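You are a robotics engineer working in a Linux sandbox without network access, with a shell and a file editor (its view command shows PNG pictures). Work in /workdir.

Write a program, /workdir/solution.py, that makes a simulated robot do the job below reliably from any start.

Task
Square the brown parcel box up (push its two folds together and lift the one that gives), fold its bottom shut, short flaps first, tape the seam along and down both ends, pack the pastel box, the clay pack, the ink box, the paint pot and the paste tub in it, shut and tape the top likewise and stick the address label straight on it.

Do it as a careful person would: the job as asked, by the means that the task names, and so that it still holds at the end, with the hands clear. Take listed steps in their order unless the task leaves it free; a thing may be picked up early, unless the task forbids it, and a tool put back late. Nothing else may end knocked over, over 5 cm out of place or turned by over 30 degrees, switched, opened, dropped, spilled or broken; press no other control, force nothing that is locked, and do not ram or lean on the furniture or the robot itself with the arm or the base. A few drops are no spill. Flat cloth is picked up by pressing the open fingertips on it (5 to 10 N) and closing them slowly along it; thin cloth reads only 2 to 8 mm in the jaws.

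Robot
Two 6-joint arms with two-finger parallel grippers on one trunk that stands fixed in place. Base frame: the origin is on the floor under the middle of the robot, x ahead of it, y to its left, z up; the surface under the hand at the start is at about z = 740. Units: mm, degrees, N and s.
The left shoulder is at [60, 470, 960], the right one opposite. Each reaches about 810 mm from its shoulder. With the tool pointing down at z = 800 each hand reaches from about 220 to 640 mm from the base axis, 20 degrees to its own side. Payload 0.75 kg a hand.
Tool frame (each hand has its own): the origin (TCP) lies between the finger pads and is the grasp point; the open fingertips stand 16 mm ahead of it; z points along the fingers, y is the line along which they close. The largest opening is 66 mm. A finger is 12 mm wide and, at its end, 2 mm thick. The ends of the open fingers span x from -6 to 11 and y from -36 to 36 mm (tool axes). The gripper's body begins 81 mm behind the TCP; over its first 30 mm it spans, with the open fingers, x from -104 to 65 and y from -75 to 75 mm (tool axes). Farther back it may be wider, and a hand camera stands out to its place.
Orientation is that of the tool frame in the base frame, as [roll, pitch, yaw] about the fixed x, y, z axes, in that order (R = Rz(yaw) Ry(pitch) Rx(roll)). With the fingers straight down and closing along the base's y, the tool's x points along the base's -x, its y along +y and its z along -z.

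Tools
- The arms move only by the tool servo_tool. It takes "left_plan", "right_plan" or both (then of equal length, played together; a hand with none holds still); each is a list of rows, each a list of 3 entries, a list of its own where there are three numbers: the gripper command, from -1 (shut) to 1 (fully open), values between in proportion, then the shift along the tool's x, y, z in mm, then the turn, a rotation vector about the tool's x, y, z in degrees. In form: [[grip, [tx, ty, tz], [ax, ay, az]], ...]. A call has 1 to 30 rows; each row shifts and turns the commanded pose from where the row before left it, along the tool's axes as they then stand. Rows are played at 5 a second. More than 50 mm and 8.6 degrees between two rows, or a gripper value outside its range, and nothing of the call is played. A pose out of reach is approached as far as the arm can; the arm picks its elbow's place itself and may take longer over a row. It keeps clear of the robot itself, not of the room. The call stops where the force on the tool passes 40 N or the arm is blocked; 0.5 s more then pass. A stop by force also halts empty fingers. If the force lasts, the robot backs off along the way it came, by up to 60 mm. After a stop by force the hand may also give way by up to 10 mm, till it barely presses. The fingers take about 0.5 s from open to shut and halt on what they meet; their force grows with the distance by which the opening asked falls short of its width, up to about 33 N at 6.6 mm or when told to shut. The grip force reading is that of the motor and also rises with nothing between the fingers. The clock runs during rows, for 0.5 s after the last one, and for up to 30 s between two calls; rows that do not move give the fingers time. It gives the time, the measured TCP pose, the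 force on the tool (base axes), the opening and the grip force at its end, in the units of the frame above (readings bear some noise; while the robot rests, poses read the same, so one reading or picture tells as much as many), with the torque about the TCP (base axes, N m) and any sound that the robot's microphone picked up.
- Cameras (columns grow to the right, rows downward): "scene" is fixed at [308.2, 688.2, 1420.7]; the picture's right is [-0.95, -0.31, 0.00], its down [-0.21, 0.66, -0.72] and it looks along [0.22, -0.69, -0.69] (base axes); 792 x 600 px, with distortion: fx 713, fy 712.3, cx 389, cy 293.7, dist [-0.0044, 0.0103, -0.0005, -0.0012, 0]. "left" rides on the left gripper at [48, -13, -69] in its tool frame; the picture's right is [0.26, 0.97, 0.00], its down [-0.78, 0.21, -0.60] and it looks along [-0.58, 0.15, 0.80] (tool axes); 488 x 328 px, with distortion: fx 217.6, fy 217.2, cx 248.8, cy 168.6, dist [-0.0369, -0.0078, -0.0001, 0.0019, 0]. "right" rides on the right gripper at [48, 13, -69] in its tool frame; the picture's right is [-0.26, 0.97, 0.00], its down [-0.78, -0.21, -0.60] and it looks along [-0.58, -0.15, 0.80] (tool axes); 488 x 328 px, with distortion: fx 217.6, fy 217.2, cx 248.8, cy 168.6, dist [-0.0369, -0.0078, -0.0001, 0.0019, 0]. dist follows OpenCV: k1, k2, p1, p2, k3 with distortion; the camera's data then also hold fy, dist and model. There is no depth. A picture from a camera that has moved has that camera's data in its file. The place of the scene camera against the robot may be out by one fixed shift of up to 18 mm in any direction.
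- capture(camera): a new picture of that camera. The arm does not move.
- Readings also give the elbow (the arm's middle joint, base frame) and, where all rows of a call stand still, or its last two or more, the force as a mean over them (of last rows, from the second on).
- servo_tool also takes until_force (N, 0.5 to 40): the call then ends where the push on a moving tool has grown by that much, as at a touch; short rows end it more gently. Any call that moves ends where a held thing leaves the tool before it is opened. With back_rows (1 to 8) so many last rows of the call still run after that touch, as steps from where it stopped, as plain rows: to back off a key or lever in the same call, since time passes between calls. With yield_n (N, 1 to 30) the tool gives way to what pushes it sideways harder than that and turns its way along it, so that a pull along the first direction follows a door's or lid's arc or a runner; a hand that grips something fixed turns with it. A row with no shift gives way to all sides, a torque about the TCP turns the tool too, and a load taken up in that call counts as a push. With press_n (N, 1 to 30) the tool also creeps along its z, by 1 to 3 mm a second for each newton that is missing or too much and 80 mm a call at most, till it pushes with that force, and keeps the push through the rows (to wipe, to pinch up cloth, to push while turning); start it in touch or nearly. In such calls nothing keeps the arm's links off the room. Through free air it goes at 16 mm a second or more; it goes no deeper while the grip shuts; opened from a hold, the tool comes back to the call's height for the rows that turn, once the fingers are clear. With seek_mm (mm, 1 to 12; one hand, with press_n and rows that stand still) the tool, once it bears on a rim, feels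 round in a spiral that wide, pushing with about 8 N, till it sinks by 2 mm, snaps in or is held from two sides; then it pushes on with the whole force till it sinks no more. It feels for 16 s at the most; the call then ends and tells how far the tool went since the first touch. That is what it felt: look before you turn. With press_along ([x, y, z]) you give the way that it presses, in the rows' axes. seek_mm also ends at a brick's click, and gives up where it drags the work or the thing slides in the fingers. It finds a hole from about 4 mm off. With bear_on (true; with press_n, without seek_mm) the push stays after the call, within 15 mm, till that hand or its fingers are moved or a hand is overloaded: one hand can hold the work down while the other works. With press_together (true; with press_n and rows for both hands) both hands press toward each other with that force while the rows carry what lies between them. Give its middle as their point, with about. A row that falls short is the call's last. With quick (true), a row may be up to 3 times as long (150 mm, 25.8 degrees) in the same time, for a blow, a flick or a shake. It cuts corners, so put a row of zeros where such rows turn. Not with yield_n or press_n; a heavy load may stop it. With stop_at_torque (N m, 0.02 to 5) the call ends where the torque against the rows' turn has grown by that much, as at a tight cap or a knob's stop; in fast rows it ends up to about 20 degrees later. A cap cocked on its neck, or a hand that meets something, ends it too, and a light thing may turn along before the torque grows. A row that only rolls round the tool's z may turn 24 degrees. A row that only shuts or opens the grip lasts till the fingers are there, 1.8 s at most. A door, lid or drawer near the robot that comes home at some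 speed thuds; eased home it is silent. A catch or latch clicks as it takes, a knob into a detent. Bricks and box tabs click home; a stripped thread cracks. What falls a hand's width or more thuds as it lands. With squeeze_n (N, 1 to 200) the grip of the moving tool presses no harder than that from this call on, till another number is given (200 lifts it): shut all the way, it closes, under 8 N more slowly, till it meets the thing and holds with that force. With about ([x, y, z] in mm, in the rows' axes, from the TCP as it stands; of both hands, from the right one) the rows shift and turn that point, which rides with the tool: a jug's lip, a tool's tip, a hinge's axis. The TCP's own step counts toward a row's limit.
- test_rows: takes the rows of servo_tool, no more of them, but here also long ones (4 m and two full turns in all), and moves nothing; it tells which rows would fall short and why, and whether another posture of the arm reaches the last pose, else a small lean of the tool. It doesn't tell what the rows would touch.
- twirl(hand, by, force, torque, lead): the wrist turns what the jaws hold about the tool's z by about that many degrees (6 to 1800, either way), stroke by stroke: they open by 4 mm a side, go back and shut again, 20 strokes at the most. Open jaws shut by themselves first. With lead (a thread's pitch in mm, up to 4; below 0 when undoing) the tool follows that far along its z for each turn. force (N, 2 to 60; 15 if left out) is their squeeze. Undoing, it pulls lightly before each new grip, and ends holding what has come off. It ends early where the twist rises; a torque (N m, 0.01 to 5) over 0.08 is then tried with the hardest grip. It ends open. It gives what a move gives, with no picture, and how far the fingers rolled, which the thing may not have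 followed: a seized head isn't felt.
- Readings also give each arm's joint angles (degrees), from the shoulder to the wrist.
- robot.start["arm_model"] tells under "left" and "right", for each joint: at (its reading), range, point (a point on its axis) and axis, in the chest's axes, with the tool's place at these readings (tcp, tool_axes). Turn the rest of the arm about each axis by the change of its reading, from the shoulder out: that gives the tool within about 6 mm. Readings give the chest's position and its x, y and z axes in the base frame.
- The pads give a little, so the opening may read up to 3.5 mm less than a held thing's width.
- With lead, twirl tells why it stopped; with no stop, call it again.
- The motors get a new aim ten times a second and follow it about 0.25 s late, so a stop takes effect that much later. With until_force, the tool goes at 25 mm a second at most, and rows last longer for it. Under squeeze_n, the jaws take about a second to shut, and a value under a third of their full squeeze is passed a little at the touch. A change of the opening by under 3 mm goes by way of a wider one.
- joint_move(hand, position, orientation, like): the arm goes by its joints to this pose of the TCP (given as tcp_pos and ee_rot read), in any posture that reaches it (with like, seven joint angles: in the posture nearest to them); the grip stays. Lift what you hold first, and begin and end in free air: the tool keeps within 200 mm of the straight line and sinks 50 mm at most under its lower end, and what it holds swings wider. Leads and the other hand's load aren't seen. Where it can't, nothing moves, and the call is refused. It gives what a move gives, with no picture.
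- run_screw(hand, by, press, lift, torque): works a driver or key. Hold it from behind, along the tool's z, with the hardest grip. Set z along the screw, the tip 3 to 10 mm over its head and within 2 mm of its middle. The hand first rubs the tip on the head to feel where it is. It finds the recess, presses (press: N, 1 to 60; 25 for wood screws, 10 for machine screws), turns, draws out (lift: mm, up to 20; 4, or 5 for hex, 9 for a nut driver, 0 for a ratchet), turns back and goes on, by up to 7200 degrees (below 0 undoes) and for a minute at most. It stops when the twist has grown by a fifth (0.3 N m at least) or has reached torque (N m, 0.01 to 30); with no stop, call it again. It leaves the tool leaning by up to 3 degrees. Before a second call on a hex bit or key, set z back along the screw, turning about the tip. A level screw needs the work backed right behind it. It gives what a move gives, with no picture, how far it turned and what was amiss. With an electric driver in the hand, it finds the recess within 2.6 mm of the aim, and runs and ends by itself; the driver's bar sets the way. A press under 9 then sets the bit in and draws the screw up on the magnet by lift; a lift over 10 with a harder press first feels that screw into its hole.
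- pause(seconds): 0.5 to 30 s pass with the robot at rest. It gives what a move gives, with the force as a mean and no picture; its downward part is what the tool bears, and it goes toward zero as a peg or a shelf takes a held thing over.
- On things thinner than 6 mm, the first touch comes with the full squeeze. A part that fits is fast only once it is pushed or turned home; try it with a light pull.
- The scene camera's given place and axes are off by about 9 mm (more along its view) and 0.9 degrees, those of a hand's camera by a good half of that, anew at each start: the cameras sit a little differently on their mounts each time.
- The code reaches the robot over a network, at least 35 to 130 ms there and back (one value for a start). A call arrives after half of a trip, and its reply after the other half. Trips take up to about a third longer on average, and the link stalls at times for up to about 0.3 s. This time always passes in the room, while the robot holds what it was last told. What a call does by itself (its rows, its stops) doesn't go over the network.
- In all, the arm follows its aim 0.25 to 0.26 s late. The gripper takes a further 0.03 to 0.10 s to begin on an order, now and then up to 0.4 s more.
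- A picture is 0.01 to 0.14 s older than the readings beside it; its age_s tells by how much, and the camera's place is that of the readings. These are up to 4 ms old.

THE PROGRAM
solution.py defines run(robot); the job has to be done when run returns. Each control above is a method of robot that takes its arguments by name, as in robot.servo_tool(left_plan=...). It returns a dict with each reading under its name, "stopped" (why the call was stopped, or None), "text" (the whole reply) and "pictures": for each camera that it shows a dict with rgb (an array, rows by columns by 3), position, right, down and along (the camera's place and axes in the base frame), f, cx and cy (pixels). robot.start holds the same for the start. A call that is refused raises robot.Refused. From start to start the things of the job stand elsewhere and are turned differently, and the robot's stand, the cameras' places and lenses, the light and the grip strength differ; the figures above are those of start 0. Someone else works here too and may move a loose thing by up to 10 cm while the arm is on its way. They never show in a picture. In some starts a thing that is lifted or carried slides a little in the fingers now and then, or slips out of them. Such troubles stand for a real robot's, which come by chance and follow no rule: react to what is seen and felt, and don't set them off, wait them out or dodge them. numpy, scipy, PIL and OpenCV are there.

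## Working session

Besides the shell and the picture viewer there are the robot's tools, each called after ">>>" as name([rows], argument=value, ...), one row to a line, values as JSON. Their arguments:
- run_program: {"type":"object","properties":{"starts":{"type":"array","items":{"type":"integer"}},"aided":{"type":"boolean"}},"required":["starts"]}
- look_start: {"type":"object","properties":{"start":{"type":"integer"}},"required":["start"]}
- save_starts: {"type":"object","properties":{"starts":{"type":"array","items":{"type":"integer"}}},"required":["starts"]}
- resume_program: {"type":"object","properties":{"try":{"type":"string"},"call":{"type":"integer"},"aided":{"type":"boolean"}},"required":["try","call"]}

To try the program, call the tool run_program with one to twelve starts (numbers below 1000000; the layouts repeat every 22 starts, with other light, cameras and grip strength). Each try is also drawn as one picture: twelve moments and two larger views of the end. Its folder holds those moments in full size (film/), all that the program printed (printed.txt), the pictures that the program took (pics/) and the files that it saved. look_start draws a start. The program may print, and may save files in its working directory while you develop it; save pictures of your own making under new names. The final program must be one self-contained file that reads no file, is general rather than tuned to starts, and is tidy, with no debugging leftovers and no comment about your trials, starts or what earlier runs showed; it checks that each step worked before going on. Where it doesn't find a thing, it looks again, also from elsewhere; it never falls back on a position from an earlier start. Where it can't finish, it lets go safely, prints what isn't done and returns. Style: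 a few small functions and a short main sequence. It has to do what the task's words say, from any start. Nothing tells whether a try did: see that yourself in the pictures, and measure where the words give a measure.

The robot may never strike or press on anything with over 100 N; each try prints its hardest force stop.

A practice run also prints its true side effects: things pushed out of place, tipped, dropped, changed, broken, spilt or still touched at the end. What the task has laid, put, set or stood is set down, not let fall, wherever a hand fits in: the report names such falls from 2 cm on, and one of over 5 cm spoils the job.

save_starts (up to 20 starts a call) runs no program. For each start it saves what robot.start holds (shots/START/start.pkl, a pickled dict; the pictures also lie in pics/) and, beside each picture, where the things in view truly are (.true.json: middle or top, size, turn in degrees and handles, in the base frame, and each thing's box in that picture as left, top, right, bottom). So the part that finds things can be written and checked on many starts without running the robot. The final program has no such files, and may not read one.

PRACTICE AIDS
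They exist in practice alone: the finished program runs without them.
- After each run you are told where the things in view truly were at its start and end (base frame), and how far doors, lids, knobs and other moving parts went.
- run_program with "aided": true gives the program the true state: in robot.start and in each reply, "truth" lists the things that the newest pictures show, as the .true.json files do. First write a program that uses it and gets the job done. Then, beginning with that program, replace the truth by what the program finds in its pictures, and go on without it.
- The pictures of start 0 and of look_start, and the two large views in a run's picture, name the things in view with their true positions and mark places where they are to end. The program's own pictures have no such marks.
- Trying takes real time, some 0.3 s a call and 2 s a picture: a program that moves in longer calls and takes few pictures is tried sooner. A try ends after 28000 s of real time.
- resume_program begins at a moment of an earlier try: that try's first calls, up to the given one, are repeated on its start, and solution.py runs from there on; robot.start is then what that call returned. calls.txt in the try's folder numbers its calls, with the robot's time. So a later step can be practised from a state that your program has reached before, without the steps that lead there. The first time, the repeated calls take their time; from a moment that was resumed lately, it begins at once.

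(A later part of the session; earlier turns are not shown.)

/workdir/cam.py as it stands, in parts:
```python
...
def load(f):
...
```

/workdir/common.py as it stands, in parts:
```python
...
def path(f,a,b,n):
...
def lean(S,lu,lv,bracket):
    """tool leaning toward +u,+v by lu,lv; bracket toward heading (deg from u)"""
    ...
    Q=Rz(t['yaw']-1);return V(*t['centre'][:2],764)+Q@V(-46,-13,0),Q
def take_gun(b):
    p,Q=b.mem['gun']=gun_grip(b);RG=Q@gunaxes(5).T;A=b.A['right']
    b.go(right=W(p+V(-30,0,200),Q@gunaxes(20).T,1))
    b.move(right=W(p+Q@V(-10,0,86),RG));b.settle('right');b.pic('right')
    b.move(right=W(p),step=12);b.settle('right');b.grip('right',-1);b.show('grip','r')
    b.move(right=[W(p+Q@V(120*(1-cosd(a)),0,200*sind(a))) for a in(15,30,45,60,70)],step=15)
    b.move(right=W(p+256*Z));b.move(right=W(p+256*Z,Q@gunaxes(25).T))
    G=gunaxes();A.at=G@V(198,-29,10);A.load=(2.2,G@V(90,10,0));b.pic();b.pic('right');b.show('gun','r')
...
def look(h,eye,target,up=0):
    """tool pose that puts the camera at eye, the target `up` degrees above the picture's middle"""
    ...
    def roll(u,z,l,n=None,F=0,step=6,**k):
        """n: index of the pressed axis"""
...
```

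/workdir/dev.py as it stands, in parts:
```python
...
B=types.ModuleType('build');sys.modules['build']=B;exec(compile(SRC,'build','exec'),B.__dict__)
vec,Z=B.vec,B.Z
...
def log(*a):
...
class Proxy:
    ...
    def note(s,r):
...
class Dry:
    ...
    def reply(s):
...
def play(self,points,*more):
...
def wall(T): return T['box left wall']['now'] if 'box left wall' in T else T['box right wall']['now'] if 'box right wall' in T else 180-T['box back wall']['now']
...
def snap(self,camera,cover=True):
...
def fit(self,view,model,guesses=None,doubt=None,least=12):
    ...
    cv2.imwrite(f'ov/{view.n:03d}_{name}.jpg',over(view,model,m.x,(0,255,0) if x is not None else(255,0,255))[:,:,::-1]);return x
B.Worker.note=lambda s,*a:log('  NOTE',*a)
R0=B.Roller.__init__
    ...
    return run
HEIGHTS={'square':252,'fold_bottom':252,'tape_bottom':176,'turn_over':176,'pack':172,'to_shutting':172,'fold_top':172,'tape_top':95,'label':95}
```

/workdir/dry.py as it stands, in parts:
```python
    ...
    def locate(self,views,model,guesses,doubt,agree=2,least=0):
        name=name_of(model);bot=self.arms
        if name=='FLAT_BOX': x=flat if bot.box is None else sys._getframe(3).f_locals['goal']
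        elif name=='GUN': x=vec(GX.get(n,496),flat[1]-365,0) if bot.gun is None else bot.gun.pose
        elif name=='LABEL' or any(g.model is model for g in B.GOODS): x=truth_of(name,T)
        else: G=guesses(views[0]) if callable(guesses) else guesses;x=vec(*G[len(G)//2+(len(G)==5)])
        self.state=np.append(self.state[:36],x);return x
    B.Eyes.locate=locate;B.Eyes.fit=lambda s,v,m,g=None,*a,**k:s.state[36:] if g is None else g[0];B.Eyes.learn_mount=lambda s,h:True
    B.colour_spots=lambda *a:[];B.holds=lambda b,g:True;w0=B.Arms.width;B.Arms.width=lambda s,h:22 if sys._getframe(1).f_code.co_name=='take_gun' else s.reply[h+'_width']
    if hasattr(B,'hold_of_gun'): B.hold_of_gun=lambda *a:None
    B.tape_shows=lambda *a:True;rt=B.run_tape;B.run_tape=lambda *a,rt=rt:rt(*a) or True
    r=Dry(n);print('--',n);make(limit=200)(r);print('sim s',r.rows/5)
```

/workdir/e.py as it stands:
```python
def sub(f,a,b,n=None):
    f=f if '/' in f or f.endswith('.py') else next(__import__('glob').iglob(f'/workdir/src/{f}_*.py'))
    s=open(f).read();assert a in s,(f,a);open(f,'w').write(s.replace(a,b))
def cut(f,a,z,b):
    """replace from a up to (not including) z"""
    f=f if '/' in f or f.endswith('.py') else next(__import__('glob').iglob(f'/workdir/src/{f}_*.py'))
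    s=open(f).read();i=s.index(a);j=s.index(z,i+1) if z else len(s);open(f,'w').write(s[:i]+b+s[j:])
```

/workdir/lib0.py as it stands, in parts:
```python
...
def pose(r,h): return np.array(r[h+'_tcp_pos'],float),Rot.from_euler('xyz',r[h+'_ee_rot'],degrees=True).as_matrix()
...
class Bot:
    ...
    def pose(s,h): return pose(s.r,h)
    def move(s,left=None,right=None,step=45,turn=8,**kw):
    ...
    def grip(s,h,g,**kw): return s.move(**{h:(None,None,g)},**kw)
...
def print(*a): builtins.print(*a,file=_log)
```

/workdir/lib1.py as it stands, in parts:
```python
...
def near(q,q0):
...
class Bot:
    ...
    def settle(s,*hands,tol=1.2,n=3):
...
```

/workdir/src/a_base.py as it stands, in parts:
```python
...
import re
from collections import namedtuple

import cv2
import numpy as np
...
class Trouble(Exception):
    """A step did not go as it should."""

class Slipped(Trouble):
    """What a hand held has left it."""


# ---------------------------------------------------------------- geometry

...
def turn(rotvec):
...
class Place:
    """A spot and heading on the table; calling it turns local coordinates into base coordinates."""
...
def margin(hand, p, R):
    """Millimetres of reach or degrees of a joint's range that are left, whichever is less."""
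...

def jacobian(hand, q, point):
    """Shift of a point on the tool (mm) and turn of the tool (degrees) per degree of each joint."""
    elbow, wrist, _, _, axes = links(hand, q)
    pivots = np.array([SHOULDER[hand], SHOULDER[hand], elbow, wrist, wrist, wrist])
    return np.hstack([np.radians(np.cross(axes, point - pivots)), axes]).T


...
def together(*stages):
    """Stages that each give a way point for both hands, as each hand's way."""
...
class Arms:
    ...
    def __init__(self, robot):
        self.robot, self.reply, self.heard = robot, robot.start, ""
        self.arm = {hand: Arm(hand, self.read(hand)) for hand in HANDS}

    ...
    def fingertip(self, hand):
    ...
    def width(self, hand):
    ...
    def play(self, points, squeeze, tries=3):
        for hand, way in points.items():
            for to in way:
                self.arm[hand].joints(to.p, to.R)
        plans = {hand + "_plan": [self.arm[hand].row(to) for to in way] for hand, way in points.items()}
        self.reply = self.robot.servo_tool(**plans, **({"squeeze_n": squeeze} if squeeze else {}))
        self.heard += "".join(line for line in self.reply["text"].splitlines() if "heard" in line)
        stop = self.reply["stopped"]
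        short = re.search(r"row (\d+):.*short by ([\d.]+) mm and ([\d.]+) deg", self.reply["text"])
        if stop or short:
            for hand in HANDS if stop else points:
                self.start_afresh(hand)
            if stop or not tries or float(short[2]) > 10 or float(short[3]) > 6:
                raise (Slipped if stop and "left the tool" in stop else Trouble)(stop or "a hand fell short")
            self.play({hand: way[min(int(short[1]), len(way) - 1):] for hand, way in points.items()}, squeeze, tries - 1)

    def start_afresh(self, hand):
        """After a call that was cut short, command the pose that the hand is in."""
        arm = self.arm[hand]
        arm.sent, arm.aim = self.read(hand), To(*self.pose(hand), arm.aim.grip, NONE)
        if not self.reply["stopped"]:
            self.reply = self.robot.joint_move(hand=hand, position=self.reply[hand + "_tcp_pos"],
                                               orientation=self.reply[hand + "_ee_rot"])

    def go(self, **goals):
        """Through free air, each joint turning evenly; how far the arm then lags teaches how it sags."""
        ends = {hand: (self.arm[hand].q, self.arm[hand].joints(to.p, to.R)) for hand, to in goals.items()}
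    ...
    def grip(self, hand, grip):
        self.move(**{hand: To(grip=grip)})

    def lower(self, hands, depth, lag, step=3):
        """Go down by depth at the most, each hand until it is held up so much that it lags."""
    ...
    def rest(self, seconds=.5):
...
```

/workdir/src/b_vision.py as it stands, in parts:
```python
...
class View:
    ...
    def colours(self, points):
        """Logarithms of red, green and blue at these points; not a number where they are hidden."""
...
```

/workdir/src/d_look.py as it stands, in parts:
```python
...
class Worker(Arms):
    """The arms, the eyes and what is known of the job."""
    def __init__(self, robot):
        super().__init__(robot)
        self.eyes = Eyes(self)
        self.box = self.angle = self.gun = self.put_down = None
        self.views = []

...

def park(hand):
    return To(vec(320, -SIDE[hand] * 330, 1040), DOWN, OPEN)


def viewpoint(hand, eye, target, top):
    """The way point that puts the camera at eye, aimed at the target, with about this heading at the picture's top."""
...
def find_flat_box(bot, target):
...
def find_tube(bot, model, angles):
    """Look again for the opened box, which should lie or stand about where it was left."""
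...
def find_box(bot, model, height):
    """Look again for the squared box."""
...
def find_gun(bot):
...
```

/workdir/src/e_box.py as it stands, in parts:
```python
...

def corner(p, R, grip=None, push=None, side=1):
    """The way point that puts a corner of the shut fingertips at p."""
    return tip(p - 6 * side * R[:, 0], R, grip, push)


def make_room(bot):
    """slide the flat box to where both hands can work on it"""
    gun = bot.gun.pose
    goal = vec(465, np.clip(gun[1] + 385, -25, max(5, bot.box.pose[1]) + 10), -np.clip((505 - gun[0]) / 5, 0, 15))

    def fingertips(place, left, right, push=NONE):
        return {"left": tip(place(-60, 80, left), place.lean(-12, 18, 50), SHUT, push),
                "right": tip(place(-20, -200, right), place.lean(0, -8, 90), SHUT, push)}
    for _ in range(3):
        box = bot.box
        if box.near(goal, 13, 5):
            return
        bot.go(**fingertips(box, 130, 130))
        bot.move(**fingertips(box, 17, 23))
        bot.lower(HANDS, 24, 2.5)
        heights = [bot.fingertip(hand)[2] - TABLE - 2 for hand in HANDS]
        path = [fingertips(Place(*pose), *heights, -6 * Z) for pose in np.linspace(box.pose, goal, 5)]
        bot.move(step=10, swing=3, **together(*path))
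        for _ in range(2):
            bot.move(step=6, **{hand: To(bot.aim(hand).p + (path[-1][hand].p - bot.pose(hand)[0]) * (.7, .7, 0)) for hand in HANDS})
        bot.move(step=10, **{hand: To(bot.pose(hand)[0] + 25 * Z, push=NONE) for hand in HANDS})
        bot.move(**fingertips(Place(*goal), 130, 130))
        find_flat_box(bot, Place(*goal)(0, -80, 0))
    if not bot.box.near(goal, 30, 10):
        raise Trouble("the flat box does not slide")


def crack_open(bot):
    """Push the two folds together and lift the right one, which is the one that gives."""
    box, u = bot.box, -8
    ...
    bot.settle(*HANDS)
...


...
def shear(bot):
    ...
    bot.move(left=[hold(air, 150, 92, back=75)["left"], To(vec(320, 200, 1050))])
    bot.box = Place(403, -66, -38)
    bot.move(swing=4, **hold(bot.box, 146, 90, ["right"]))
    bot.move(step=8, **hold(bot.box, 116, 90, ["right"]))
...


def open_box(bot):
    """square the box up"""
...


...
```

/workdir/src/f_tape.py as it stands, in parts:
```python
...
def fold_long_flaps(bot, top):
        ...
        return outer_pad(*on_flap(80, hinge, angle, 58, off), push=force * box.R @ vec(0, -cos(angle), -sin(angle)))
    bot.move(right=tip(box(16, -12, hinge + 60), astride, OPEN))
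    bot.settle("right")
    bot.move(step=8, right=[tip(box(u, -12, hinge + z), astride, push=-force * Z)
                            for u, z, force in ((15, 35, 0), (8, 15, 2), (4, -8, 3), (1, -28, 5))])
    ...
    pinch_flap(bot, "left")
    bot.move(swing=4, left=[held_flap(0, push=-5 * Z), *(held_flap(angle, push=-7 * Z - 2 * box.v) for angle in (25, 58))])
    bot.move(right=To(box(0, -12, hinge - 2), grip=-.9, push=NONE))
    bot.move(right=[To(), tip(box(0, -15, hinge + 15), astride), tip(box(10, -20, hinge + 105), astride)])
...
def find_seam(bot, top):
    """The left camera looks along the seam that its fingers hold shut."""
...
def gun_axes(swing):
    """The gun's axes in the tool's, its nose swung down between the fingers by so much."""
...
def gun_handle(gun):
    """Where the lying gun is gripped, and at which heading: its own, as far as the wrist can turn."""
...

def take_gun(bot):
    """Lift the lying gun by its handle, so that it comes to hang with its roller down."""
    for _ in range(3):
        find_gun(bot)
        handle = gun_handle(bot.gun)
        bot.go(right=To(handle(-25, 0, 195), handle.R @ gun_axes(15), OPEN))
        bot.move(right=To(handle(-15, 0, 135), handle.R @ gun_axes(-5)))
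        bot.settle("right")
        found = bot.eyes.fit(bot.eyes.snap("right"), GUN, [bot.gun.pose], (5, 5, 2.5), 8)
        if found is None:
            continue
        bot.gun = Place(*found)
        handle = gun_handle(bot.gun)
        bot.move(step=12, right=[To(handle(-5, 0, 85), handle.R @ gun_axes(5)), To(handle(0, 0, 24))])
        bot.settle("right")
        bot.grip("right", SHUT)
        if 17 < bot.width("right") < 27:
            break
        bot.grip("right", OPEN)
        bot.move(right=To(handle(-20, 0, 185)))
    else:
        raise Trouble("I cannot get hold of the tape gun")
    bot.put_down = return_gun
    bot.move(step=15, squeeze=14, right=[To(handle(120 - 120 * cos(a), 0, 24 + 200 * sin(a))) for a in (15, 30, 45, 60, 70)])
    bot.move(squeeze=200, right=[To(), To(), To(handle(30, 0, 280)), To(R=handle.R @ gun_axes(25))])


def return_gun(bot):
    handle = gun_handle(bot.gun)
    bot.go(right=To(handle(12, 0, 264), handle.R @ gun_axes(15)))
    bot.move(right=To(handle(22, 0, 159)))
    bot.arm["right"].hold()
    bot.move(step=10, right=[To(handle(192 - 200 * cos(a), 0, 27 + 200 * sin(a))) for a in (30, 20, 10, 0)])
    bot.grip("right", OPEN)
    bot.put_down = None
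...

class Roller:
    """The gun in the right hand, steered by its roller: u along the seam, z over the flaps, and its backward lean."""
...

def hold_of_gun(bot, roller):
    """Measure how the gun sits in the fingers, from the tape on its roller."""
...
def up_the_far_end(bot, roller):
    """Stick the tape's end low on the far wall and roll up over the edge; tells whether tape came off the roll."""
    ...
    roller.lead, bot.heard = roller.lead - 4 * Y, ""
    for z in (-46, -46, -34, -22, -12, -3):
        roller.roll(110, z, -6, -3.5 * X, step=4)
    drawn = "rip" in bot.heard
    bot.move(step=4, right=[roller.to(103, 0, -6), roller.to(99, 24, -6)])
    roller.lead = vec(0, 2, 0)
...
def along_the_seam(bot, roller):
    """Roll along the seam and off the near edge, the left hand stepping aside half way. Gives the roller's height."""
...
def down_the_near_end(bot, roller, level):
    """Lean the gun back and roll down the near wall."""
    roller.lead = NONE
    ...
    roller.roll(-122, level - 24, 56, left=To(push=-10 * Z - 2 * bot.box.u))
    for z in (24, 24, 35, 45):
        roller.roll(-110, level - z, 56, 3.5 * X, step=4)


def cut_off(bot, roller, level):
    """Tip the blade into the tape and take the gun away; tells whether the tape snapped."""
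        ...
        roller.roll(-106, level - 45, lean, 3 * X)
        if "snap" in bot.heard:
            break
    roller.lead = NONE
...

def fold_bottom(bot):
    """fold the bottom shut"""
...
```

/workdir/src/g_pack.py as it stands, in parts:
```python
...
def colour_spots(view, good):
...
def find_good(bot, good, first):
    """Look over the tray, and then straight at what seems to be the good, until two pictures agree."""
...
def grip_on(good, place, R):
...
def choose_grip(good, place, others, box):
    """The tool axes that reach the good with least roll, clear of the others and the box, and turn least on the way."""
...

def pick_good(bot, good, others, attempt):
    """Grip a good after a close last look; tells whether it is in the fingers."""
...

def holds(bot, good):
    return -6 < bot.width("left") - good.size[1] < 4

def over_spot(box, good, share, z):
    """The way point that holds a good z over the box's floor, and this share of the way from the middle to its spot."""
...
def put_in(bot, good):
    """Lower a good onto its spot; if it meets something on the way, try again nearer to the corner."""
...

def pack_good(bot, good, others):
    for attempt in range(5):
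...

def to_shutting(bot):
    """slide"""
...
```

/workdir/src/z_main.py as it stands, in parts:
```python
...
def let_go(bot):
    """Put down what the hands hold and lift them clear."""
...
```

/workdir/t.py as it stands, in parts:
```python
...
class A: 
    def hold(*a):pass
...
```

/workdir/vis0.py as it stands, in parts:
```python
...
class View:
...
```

View /workdir/v/a.png

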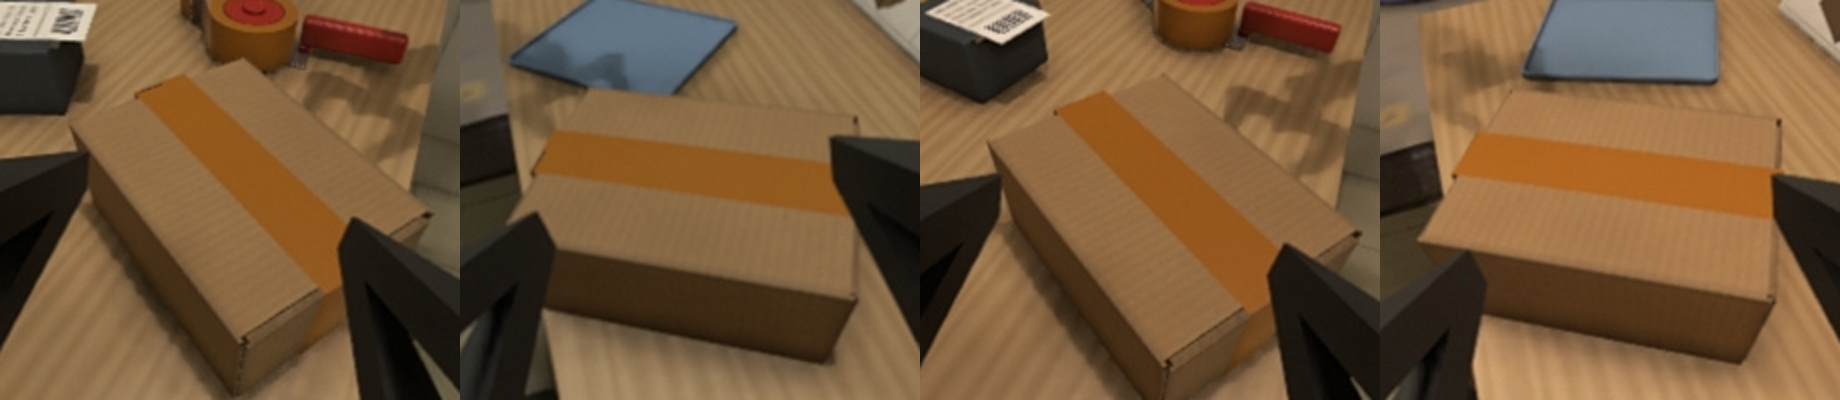

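```bash
cd /workdir; python3 - <<'E'
import pickle,cv2,glob,numpy as np,sys,json
I=[np.asarray(pickle.load(open(f'/workdir/shots/{n}/start.pkl','rb'))['pictures']['scene']['rgb'])[:,:,::-1] for n in (0,5)]
cv2.imwrite('/workdir/v/a.png',np.hstack([cv2.resize(i,(792,600)) for i in I]))
E
```

```text
(no output)
```

View /workdir/v/a.png

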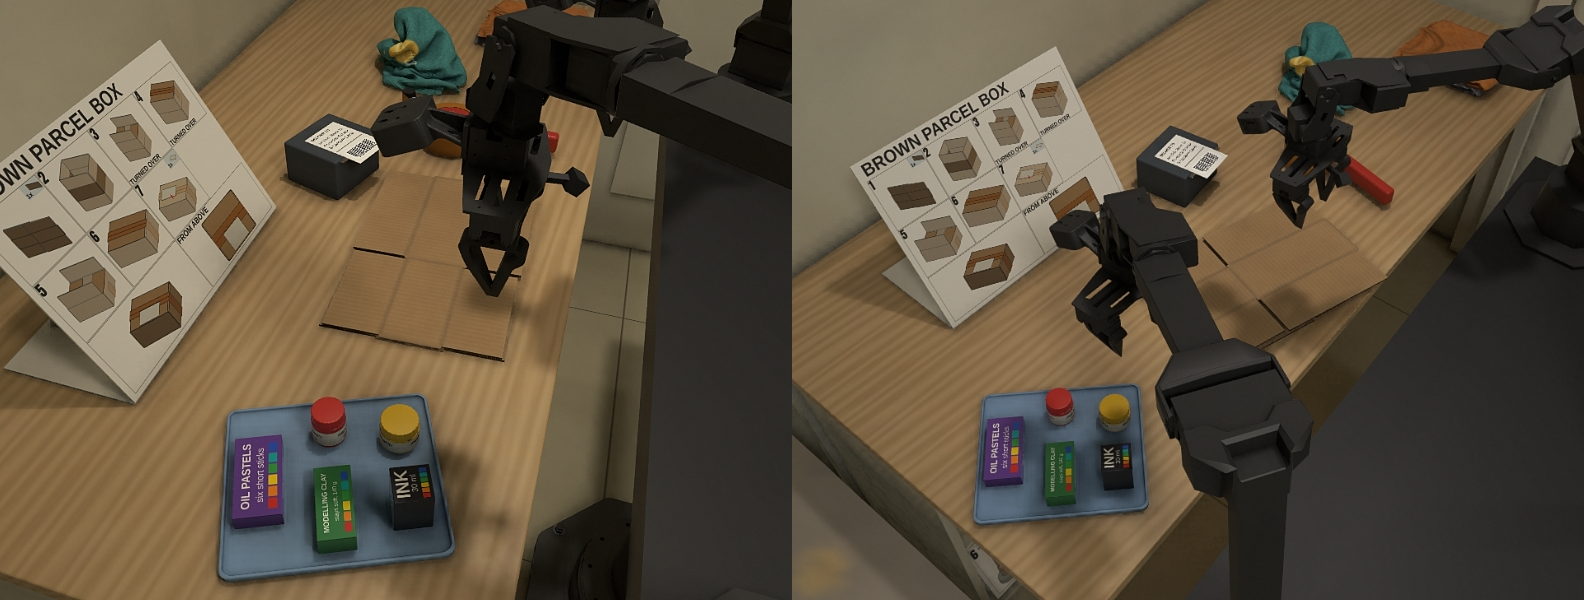

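```bash
cd /workdir; python3 - <<'E'
import pickle,cv2,glob,numpy as np,sys,json
sys.path.insert(0,'.');import dev
i=np.asarray(pickle.load(open(f'/workdir/shots/0/start.pkl','rb'))['pictures']['scene']['rgb'])[:,:,::-1]
j=cv2.imdecode(pickle.load(open('runs/083_start0/ov/257.pkl','rb'))['pic']['rgb'],1)
C=[i[200:275,95:170],i[275:355,117:197],i[70:135,137:202],j[0:85,365:450]]
cv2.imwrite('/workdir/v/a.png',np.hstack([np.clip(cv2.resize(c,(330,330),interpolation=cv2.INTER_CUBIC)*1.5,0,255) for c in C]))
E
```

```text
[ WARN:0@0.213] global loadsave.cpp:1063 imwrite_ Unsupported depth image for selected encoder is fallbacked to CV_8U.
```

View /workdir/v/a.png

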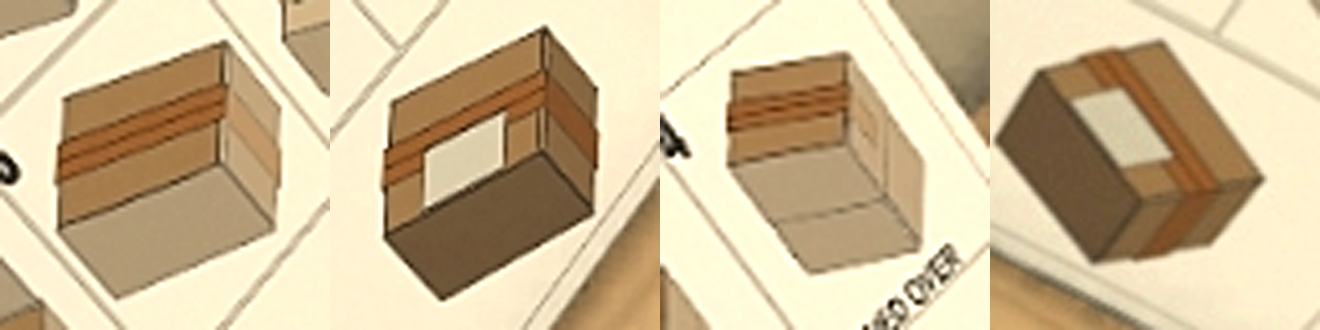

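```bash
cd /workdir; grep -l "left the tool" runs/*/log.txt runs/*/printed.txt runs/*/calls.txt 2>/dev/null | head; grep -h -B3 -A3 "left the tool" runs/*/log.txt 2>/dev/null | cut -c1-220 | head -20; grep -c thud runs/08*/log.txt | grep -v ":0" | tr '\n' ' '
```

```text
runs/063_start33/log.txt
runs/083_start0/log.txt
runs/083_start0/printed.txt
#107 right out t200 l:[376 9 980] e[-4 -1 7] F[-1 0 2] w49 r:[446 -122 1051] e[-1 -1 8] F[-6 -5 -2] w66 | box[415 3 866] y162 t90 bb-1 fb1 ft0 lb62 lw88 rb61 rw88
#108 72 t202 l:[387 -11 959] e[-2 0 5] F[-3 4 0] w49 r:[391 -191 1041] e[-1 -1 7] F[5 2 0] w0 | box[413 -14 866] y162 t90 bb-1 fb1 ft-1 lb62 lw88 rb61 rw88
#109 92 t204 l:[402 -12 930] e[1 7 -5] F[-3 4 4] w50 r:[397 -179 1009] e[1 6 34] F[-2 -4 24] w0 | box[414 -9 866] y162 t90 bb3 fb-6 ft3 lb62 lw89 rb61 rw89
  stopped: stopped in row 1 (left hand): the held thing left the tool; the commanded pose is now the measured one
#110 0 t205 l:[403 -12 930] e[2 8 -5] F[0 -1 2] w49 r:[397 -178 1010] e[0 0 0] F[-1 -1 1] w0 | box[414 -8 866] y162 t90 bb3 fb-6 ft3 lb62 lw89 rb61 rw89
#111 20 t207 l:[420 3 928] e[19 22 -7] F[-1 9 0] w50 r:[433 -160 1009] e[11 -6 36] F[-9 -14 23] w0 | box[430 9 865] y167 t90 bb5 fb-3 ft12 lb62 lw90 rb61 rw90
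#112 50 t208 l:[427 10 926] e[26 29 -9] F[2 9 0] w51 r:[459 -149 1008] e[22 -15 51] F[-14 -19 28] w0 | box[437 17 862] y174 t89 bb5 fb-2 ft18 lb62 lw90 rb61 rw90
--
 #305 heard: thud
 TEXT clock: 603.3 / left_tcp_pos: [427.1 241.5 984.2] / left_ee_rot: [179.7 28.9 -149.7] / left_contact_force: [0.3 -1.1 -0.2] / left_wrist_torque: [0.03 -0.03 0.0] / left_width: 0.1 / left_finger_force: 26.0 / left_joi
#305 pick_good:18 t603 l:[433 244 972] e[0 0 0] F[0 -1 0] w0 | box[409 101 788] y-26 t90 fb90 lb90 lw89
EXC Trouble('stopped in row 7 (left hand): the held thing left the tool; the commanded pose is now the measured one') ['pack:1353' 'pack_good:1339' '<genexpr>:1339' 'pick_good:1324' 'move:274' 'play:78' 'play:286']
runs/083_start0/log.txt:1 
```

```bash
cd /workdir; cat > p.py <<'E'
from e import *
sub('a','''def jacobian(''','''def eased(hand, p, R):
    """The tool axes, leant as little as it takes to be at p with some room in every joint."""
    leans = [turn(lean * vec(cos(a), sin(a), 0)) @ R for lean in range(0, 61, 4) for a in range(0, 360, 30)]
    return max(leans, key=lambda leant: min(12, margin(hand, p, leant)))


def jacobian(''')
cut('a','''        stop = self.reply["stopped"]''','''    def start_afresh''','''        stop = self.reply["stopped"]
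        short = re.search(r"row \\d+:.*short by ([\\d.]+) mm and ([\\d.]+) deg", self.reply["text"])
        if stop or short:
            slight = self.harmless(stop, points) if stop else float(short[1]) < 15 and float(short[2]) < 6
            for hand in HANDS if stop else points:
                self.start_afresh(hand)
            if not (slight and tries):
                raise Trouble(stop or "a hand fell short")
            played = int(re.findall(r"row (\\d+)", (stop or short[0]) + " row 0")[0])
            self.play({hand: way[min(played, len(way) - 1):] for hand, way in points.items()}, squeeze, tries - 1)

    def harmless(self, stop, points):
        """A jolt as the fingers shut, or something leaving fingers that did not hold it."""
        hand = "left" if "left hand" in stop else "right"
        if "left the tool" in stop:
            return self.aim(hand).grip != SHUT
        return self.gripping and hand in points

''')
sub('a','self.robot, self.reply, self.heard = robot, robot.start, ""','self.robot, self.reply, self.heard, self.gripping = robot, robot.start, "", False')
sub('a','''        self.move(**{hand: To(grip=grip)})
''','''        self.play({hand: [self.aim(hand)._replace(grip=grip)]}, None)

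    def rise(self, hand, height):
        """Straight up, to this height over the table."""
        p = vec(*self.aim(hand).p[:2], max(self.aim(hand).p[2], TABLE + height))
        self.move(step=25, **{hand: To(p, eased(hand, p, self.aim(hand).R), push=NONE)})
''')
# a grip-only call is one row long
sub('a','self.robot, self.reply, self.heard, self.gripping = robot, robot.start, "", False','self.robot, self.reply, self.heard = robot, robot.start, ""')
sub('a','''            slight = self.harmless(stop, points) if''','''            slight = self.harmless(stop, before) if''')
sub('a','''        plans = {hand + "_plan"''','''        before = {hand: self.aim(hand) for hand in HANDS}
        plans = {hand + "_plan"''')
sub('a','def harmless(self, stop, points)','def harmless(self, stop, before)')
sub('a','return self.gripping and hand in points','return self.aim(hand).grip != before[hand].grip and np.allclose(self.aim(hand).p, before[hand].p)')
cut('a','class Slipped','# ------','')
sub('d','''def park(hand):''','''def let_go(bot, hands):
    """Put down what the hands hold, open them and lift them clear."""
    def release(hand):
        bot.grip(hand, min(OPEN, bot.width(hand) / 33 - .4))
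        bot.move(step=12, **{hand: To(bot.aim(hand).p - 30 * bot.aim(hand).R[:, 2], push=NONE)})
    for hand in sorted(hands, reverse=True):
        for act in (bot.put_down.pop(hand, release), lambda hand: bot.rise(hand, 285)):
            with suppress(Trouble, bot.robot.Refused):
                act(hand)


def attempt(bot, act, *args, hands=HANDS):
    """Tells whether an act went through. If not, the hands have let go, ready for another look."""
    try:
        act(bot, *args)
    except Trouble as trouble:
        print(f"Letting go to look again: {trouble}.")
        let_go(bot, hands)
        return False
    return True


def park(hand):''')
sub('d','self.box = self.angle = self.gun = self.put_down = None\n        self.views = []','self.box = self.angle = self.gun = None\n        self.views, self.put_down = [], {}')
sub('a','from collections import namedtuple\n','from collections import namedtuple\nfrom contextlib import suppress\n')
cut('e','def make_room(','def crack_open(','''def slide_flat(bot, goal):
    """Press a fingertip of each hand on the flat box and take it along."""
    def fingertips(place, left, right, push=NONE):
        return {"left": tip(place(-60, 80, left), place.lean(-12, 18, 50), SHUT, push),
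                "right": tip(place(-20, -200, right), place.lean(0, -8, 90), SHUT, push)}
    bot.go(**fingertips(bot.box, 130, 130))
    bot.move(**fingertips(bot.box, 17, 23))
    bot.lower(HANDS, 24, 2.5)
    heights = [bot.fingertip(hand)[2] - TABLE - 2 for hand in HANDS]
    path = [fingertips(Place(*pose), *heights, -6 * Z) for pose in np.linspace(bot.box.pose, goal, 5)]
    bot.move(step=10, swing=3, **together(*path))
    for _ in range(2):
        bot.move(step=6, **{hand: To(bot.aim(hand).p + (path[-1][hand].p - bot.pose(hand)[0]) * (.7, .7, 0)) for hand in HANDS})
    bot.move(step=10, **{hand: To(bot.pose(hand)[0] + 25 * Z, push=NONE) for hand in HANDS})
    bot.move(**fingertips(Place(*goal), 130, 130))


def make_room(bot):
    """slide the flat box to where both hands can work on it"""
    gun = bot.gun.pose
    goal = vec(465, np.clip(gun[1] + 385, -25, max(5, bot.box.pose[1]) + 10), -np.clip((505 - gun[0]) / 5, 0, 15))
    for _ in range(4):
        if bot.box.near(goal, 13, 5):
            return
        attempt(bot, slide_flat, goal)
        find_flat_box(bot, Place(*goal)(0, -80, 0))
    if not bot.box.near(goal, 30, 10):
        raise Trouble("the flat box does not slide")


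''')
sub('e','''    bot.box = Place(403, -66, -38)
''','''    bot.box = FOLDING
''')
sub('e','''def corner(p''','''FOLDING = Place(403, -66, -38)      # where the box stands to have its bottom shut


def corner(p''')
cut('e','def open_box(bot)',None,'''def open_up(bot):
    """push the folds together and lift the one that gives"""
    bot.angle = 0
    for _ in range(6):
        act, angles = (crack_open, (3, 13, 25)) if bot.angle < 7 else (bend_over, (15, 35, 48, 58, 68))
        attempt(bot, act)
        find_tube(bot, LYING_BOX, angles)
        if bot.angle > 40:
            return
    raise Trouble("the box falls flat again")


def stand_on_end(bot):
    """stand the box on end"""
    for _ in range(3):
        if attempt(bot, stand_up):
            return find_tube(bot, STANDING_BOX, (60, 70, 80))
        find_tube(bot, LYING_BOX, (48, 58, 68))
    raise Trouble("I cannot lift the box")


def square_up(bot):
    """square the box up"""
    for _ in range(4):
        attempt(bot, shear)
        find_tube(bot, STANDING_BOX, (65, 75, 85))
        if bot.angle > 76 and bot.box.near(FOLDING.pose, 30, 12):
            return
    raise Trouble("the box does not stay square")
''')
sub('f','tip(box(16, -12, hinge + 60)','tip(box(16, -14, hinge + 60)')
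sub('f','tip(box(u, -12, hinge + z), astride','tip(box(u, -14, hinge + z), astride')
sub('f','for angle in (25, 58))','for angle in (25, 49))')
sub('f','To(box(0, -12, hinge - 2), grip=-.9','To(box(0, -14, hinge - 2), grip=-.9')
cut('f','def take_gun(','class Roller','''def take_gun(bot):
    """Lift the lying gun by its handle, so that it comes to hang with its roller down."""
    find_gun(bot)
    handle = gun_handle(bot.gun)
    bot.go(right=To(handle(-25, 0, 195), handle.R @ gun_axes(15), OPEN))
    bot.move(right=To(handle(-15, 0, 135), handle.R @ gun_axes(-5)))
    bot.settle("right")
    found = bot.eyes.fit(bot.eyes.snap("right"), GUN, [bot.gun.pose], (5, 5, 2.5), 8)
    if found is None:
        raise Trouble("the tape gun is no longer where it was")
    bot.gun = Place(*found)
    handle = gun_handle(bot.gun)
    bot.move(step=12, right=[To(handle(-5, 0, 85), handle.R @ gun_axes(5)), To(handle(0, 0, 24))])
    bot.settle("right")
    bot.grip("right", SHUT)
    if not 17 < bot.width("right") < 27:
        raise Trouble("the fingers missed the gun's handle")
    bot.put_down["right"] = lambda hand: return_gun(bot)
    bot.move(step=15, squeeze=14, right=[To(handle(120 - 120 * cos(a), 0, 24 + 200 * sin(a))) for a in (15, 30, 45, 60, 70)])
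    bot.move(squeeze=200, right=[To(), To(), To(handle(30, 0, 280)), To(R=handle.R @ gun_axes(25))])


def return_gun(bot):
    handle = gun_handle(bot.gun)
    bot.go(right=To(handle(12, 0, 264), handle.R @ gun_axes(15)))
    bot.move(right=To(handle(22, 0, 159)))
    bot.arm["right"].hold()
    bot.move(step=10, squeeze=200, right=[To(handle(192 - 200 * cos(a), 0, 27 + 200 * sin(a))) for a in (30, 20, 10, 0)])
    bot.grip("right", OPEN)
    bot.put_down.pop("right", None)
    bot.move(right=[To(handle(-23, 0, 90)), To(handle(-38, 0, 225))])


''')
sub('f','''def hold_of_gun(''','''def lay_gun_aside(bot, roller):
    """Lift the roller clear of the box and put the gun back."""
    u, _, z = roller.at()
    u, roller.lead = u + 50 * np.sign(u) * (z < 5), NONE
    bot.move(step=15, right=[roller.to(u, z + 10, 26 * (u < -100)), roller.to(u, 45, 5, v=-30)])
    bot.move(right=roller.to(0, 70, 0, v=-150))
    return_gun(bot)


def hold_of_gun(''')
sub('f','''    for z in (-46, -46, -34, -22, -12, -3):
        roller.roll(110, z, -6, -3.5 * X, step=4)
    drawn = "rip" in bot.heard
''','''    for z in (-46, -46, -34, -22):
        roller.roll(110, z, -6, -3.5 * X, step=4)
    drawn, bot.heard = "rip" in bot.heard, ""
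    for z in (-12, -3):
        roller.roll(110, z, -6, -3.5 * X, step=4)
''')
sub('f','''    """Lean the gun back and roll down the near wall."""''','''    """Lean the gun back and roll down the near wall; tells whether the strip came round the edge in one piece."""''')
sub('f','''    for z in (24, 24, 35, 45):
        roller.roll(-110, level - z, 56, 3.5 * X, step=4)
''','''    roller.roll(-110, level - 24, 56, 3.5 * X, step=4)
    unbroken = "snap" not in bot.heard
    for z in (24, 35, 45):
        roller.roll(-110, level - z, 56, 3.5 * X, step=4)
    return unbroken
''')
cut('f','''        if "snap" in bot.heard:
            break''','def fold_bottom','''        if "snap" in bot.heard and lean < 50:
            break
    roller.lead = NONE
    bot.move(step=8, right=[roller.to(-148, level - 45, lean), roller.to(-175, -25, 26)], left=To(push=-10 * Z))
    bot.move(right=[roller.to(-180, 45, 5, v=-30), roller.to(0, 70, 0, v=-150)],
             left=[To(bot.box(-30, 70, roller.top + 40), push=NONE), To(vec(330, 280, 1000))])
    return "snap" in bot.heard


def run_tape(bot, top):
    """One strip up the far end, along the seam and down the near end."""
    roller = Roller(bot, top)
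    bot.go(right=roller.to(170, 70, -8, v=-50))
    bot.put_down["right"] = lambda hand: lay_gun_aside(bot, roller)
    for _ in range(2):
        roller.roll(140, 24, 0, step=30)
        hold_of_gun(bot, roller)
    drawn = up_the_far_end(bot, roller)
    level = along_the_seam(bot, roller)
    unbroken = down_the_near_end(bot, roller, level)
    cut = cut_off(bot, roller, level)
    return_gun(bot)
    if not (drawn and unbroken and cut):
        raise Trouble("the tape did not sound like one piece")


def tape_shows(bot, top):
    """Whether tape is seen all along the seam and down both ends: it is yellower than the card beside it."""
    def yellower(view, u, z):
        _, green, blue = view.colours([box(u, v, z) for v in (-52, -9, 9, 52)]).T
        return (green - blue)[1:3].min() - np.fmin(*(green - blue)[::3])
    box = bot.box
    bot.go(**{hand: viewpoint(hand, box(side * 230, -side * 90, top + 130), box(side * 110, 0, top), box.yaw + 60 + side * 90)
              for hand, side in SIDE.items()})
    bot.rest()
    ends = {side: bot.eyes.snap(hand) for hand, side in SIDE.items()}
    shows = [np.fmax.reduce([yellower(view, u, top) for view in (*bot.views, *ends.values())]) for u in range(-100, 101, 20)]
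    shows += [yellower(view, side * 114, top - 22) for side, view in ends.items()]
    bot.note("tape", np.round(shows, 2) * 100)
    return not any(value < .15 for value in shows)


def hold_seam(bot, top):
    """Put the left fingers back astride the seam."""
    box, R = bot.box, bot.box.lean(-25, 0, 0)
    bot.go(left=tip(box(-50, 0, top + 90), R, OPEN))
    bot.move(step=10, left=[tip(box(-40, 0, top + 5), R), tip(box(-40, 0, top - 6), R, .5, -10 * Z)])


def tape_seam(bot, top, model):
    find_seam(bot, top)
    for tries_left in (2, 1, 0):
        if not any(attempt(bot, take_gun, hands=["right"]) for _ in range(4)):
            raise Trouble("I cannot get hold of the tape gun")
        went_well = attempt(bot, run_tape, top)
        find_box(bot, model, top)
        if went_well and tape_shows(bot, top):
            return
        if tries_left:
            hold_seam(bot, top)
    raise Trouble("the tape does not stick from end to end")


''')
cut('g','def pick_good(','def holds(','''def pick_good(bot, good, others, first_look):
    """Grip a good after a close last look, and lift it."""
    place = find_good(bot, good, first_look)
    tops = [vec(*spot, TABLE + TRAY + other.size[2]) for other in others for view in bot.views for spot in colour_spots(view, other)[:1]]
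    R = choose_grip(good, place, tops, bot.box)
    p = grip_on(good, place, R) - 80 * R[:, 2]
    bot.go(left=To(p + 90 * Z, eased("left", p + 90 * Z, R), OPEN))
    bot.move(left=To(p, R))
    bot.settle("left")
    for back in (45, 0):
        found = bot.eyes.fit(bot.eyes.snap("left"), good.model, [place.pose], (6, 6, 3), 8)
        if found is None:
            raise Trouble(f"the {good.name} is no longer where it was")
        place, R = Place(*found), Rz(found[2] - place.yaw) @ R
        bot.move(step=12, left=To(grip_on(good, place, R) - back * R[:, 2], R))
    bot.settle("left")
    bot.grip("left", SHUT)
    check_hold(bot, good)
    bot.move(left=To(bot.aim("left").p + 40 * Z))
    bot.rise("left", 235)
    check_hold(bot, good)


''')
cut('g','def holds(','def over_spot','''def check_hold(bot, good):
    if not -6 < bot.width("left") - good.size[1] < 4:
        raise Trouble(f"the {good.name} is not in the fingers")


''')
cut('g','def pack_good(','def to_shutting','''def pack_good(bot, good, others, first_look):
    pick_good(bot, good, others, first_look)
    put_in(bot, good)


def pack(bot):
    """pack the goods"""
    bot.go(right=park("right"))
    for k, good in enumerate(GOODS):
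        if not any(attempt(bot, pack_good, good, GOODS[k + 1:], look, hands=["left"]) for look in range(5)):
            raise Trouble(f"I cannot get hold of the {good.name}")


''')
cut('z','STEPS =',None,'''STEPS = (survey, make_room, open_up, stand_on_end, square_up, fold_bottom, tape_bottom, turn_over,
         pack, to_shutting, fold_top, tape_top, label)


def run(robot):
    bot = Worker(robot)
    for done, step in enumerate(STEPS):
        try:
            step(bot)
        except (Trouble, robot.Refused) as trouble:
            let_go(bot, HANDS)
            print(f"Stopped: {trouble}. Not done: " + "; ".join(left.__doc__ for left in STEPS[done:]))
            return
    print("The parcel is packed, taped and labelled.")
''')
sub('dev.py',"'square':252","'square_up':252")
sub('dry.py',"B.holds=lambda b,g:True","B.check_hold=lambda b,g:True")
sub('dry.py',"B.tape_shows=lambda *a:True;rt=B.run_tape;B.run_tape=lambda *a,rt=rt:rt(*a) or True","B.View.colours=lambda s,p:np.full((4,3),np.nan)\n    for k in('up_the_far_end','cut_off'): setattr(B,k,lambda *a,f=getattr(B,k):f(*a) or True)")
sub('dry.py',"x=vec(*G[len(G)//2+(len(G)==5)])","x=vec(*G[len(G)//2+(len(G)==5 or G[0][-1]==65)])")
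sub('dev.py',"B.Worker.note=","B.print=lambda *a:(log('  PRINT',*a),builtins.print(*a))\nB.Worker.note=")
E
python3 p.py; NOMALLOC=1 python3 dry.py 1 20 8 2>&1 | cut -c1-170
```

```text
-- 1
DONE 5s
sim s 726.2
-- 20
 WARN stick_label:17 {'right J2': (0 5)}
 WARN stick_label:19 {'right J2': (0 0)}
 WARN stick_label:20 {'right J2': (-6 7) 'right reach': (-11 9)}
DONE 6s
sim s 753.1
-- 8
DONE 5s
sim s 753.4
```

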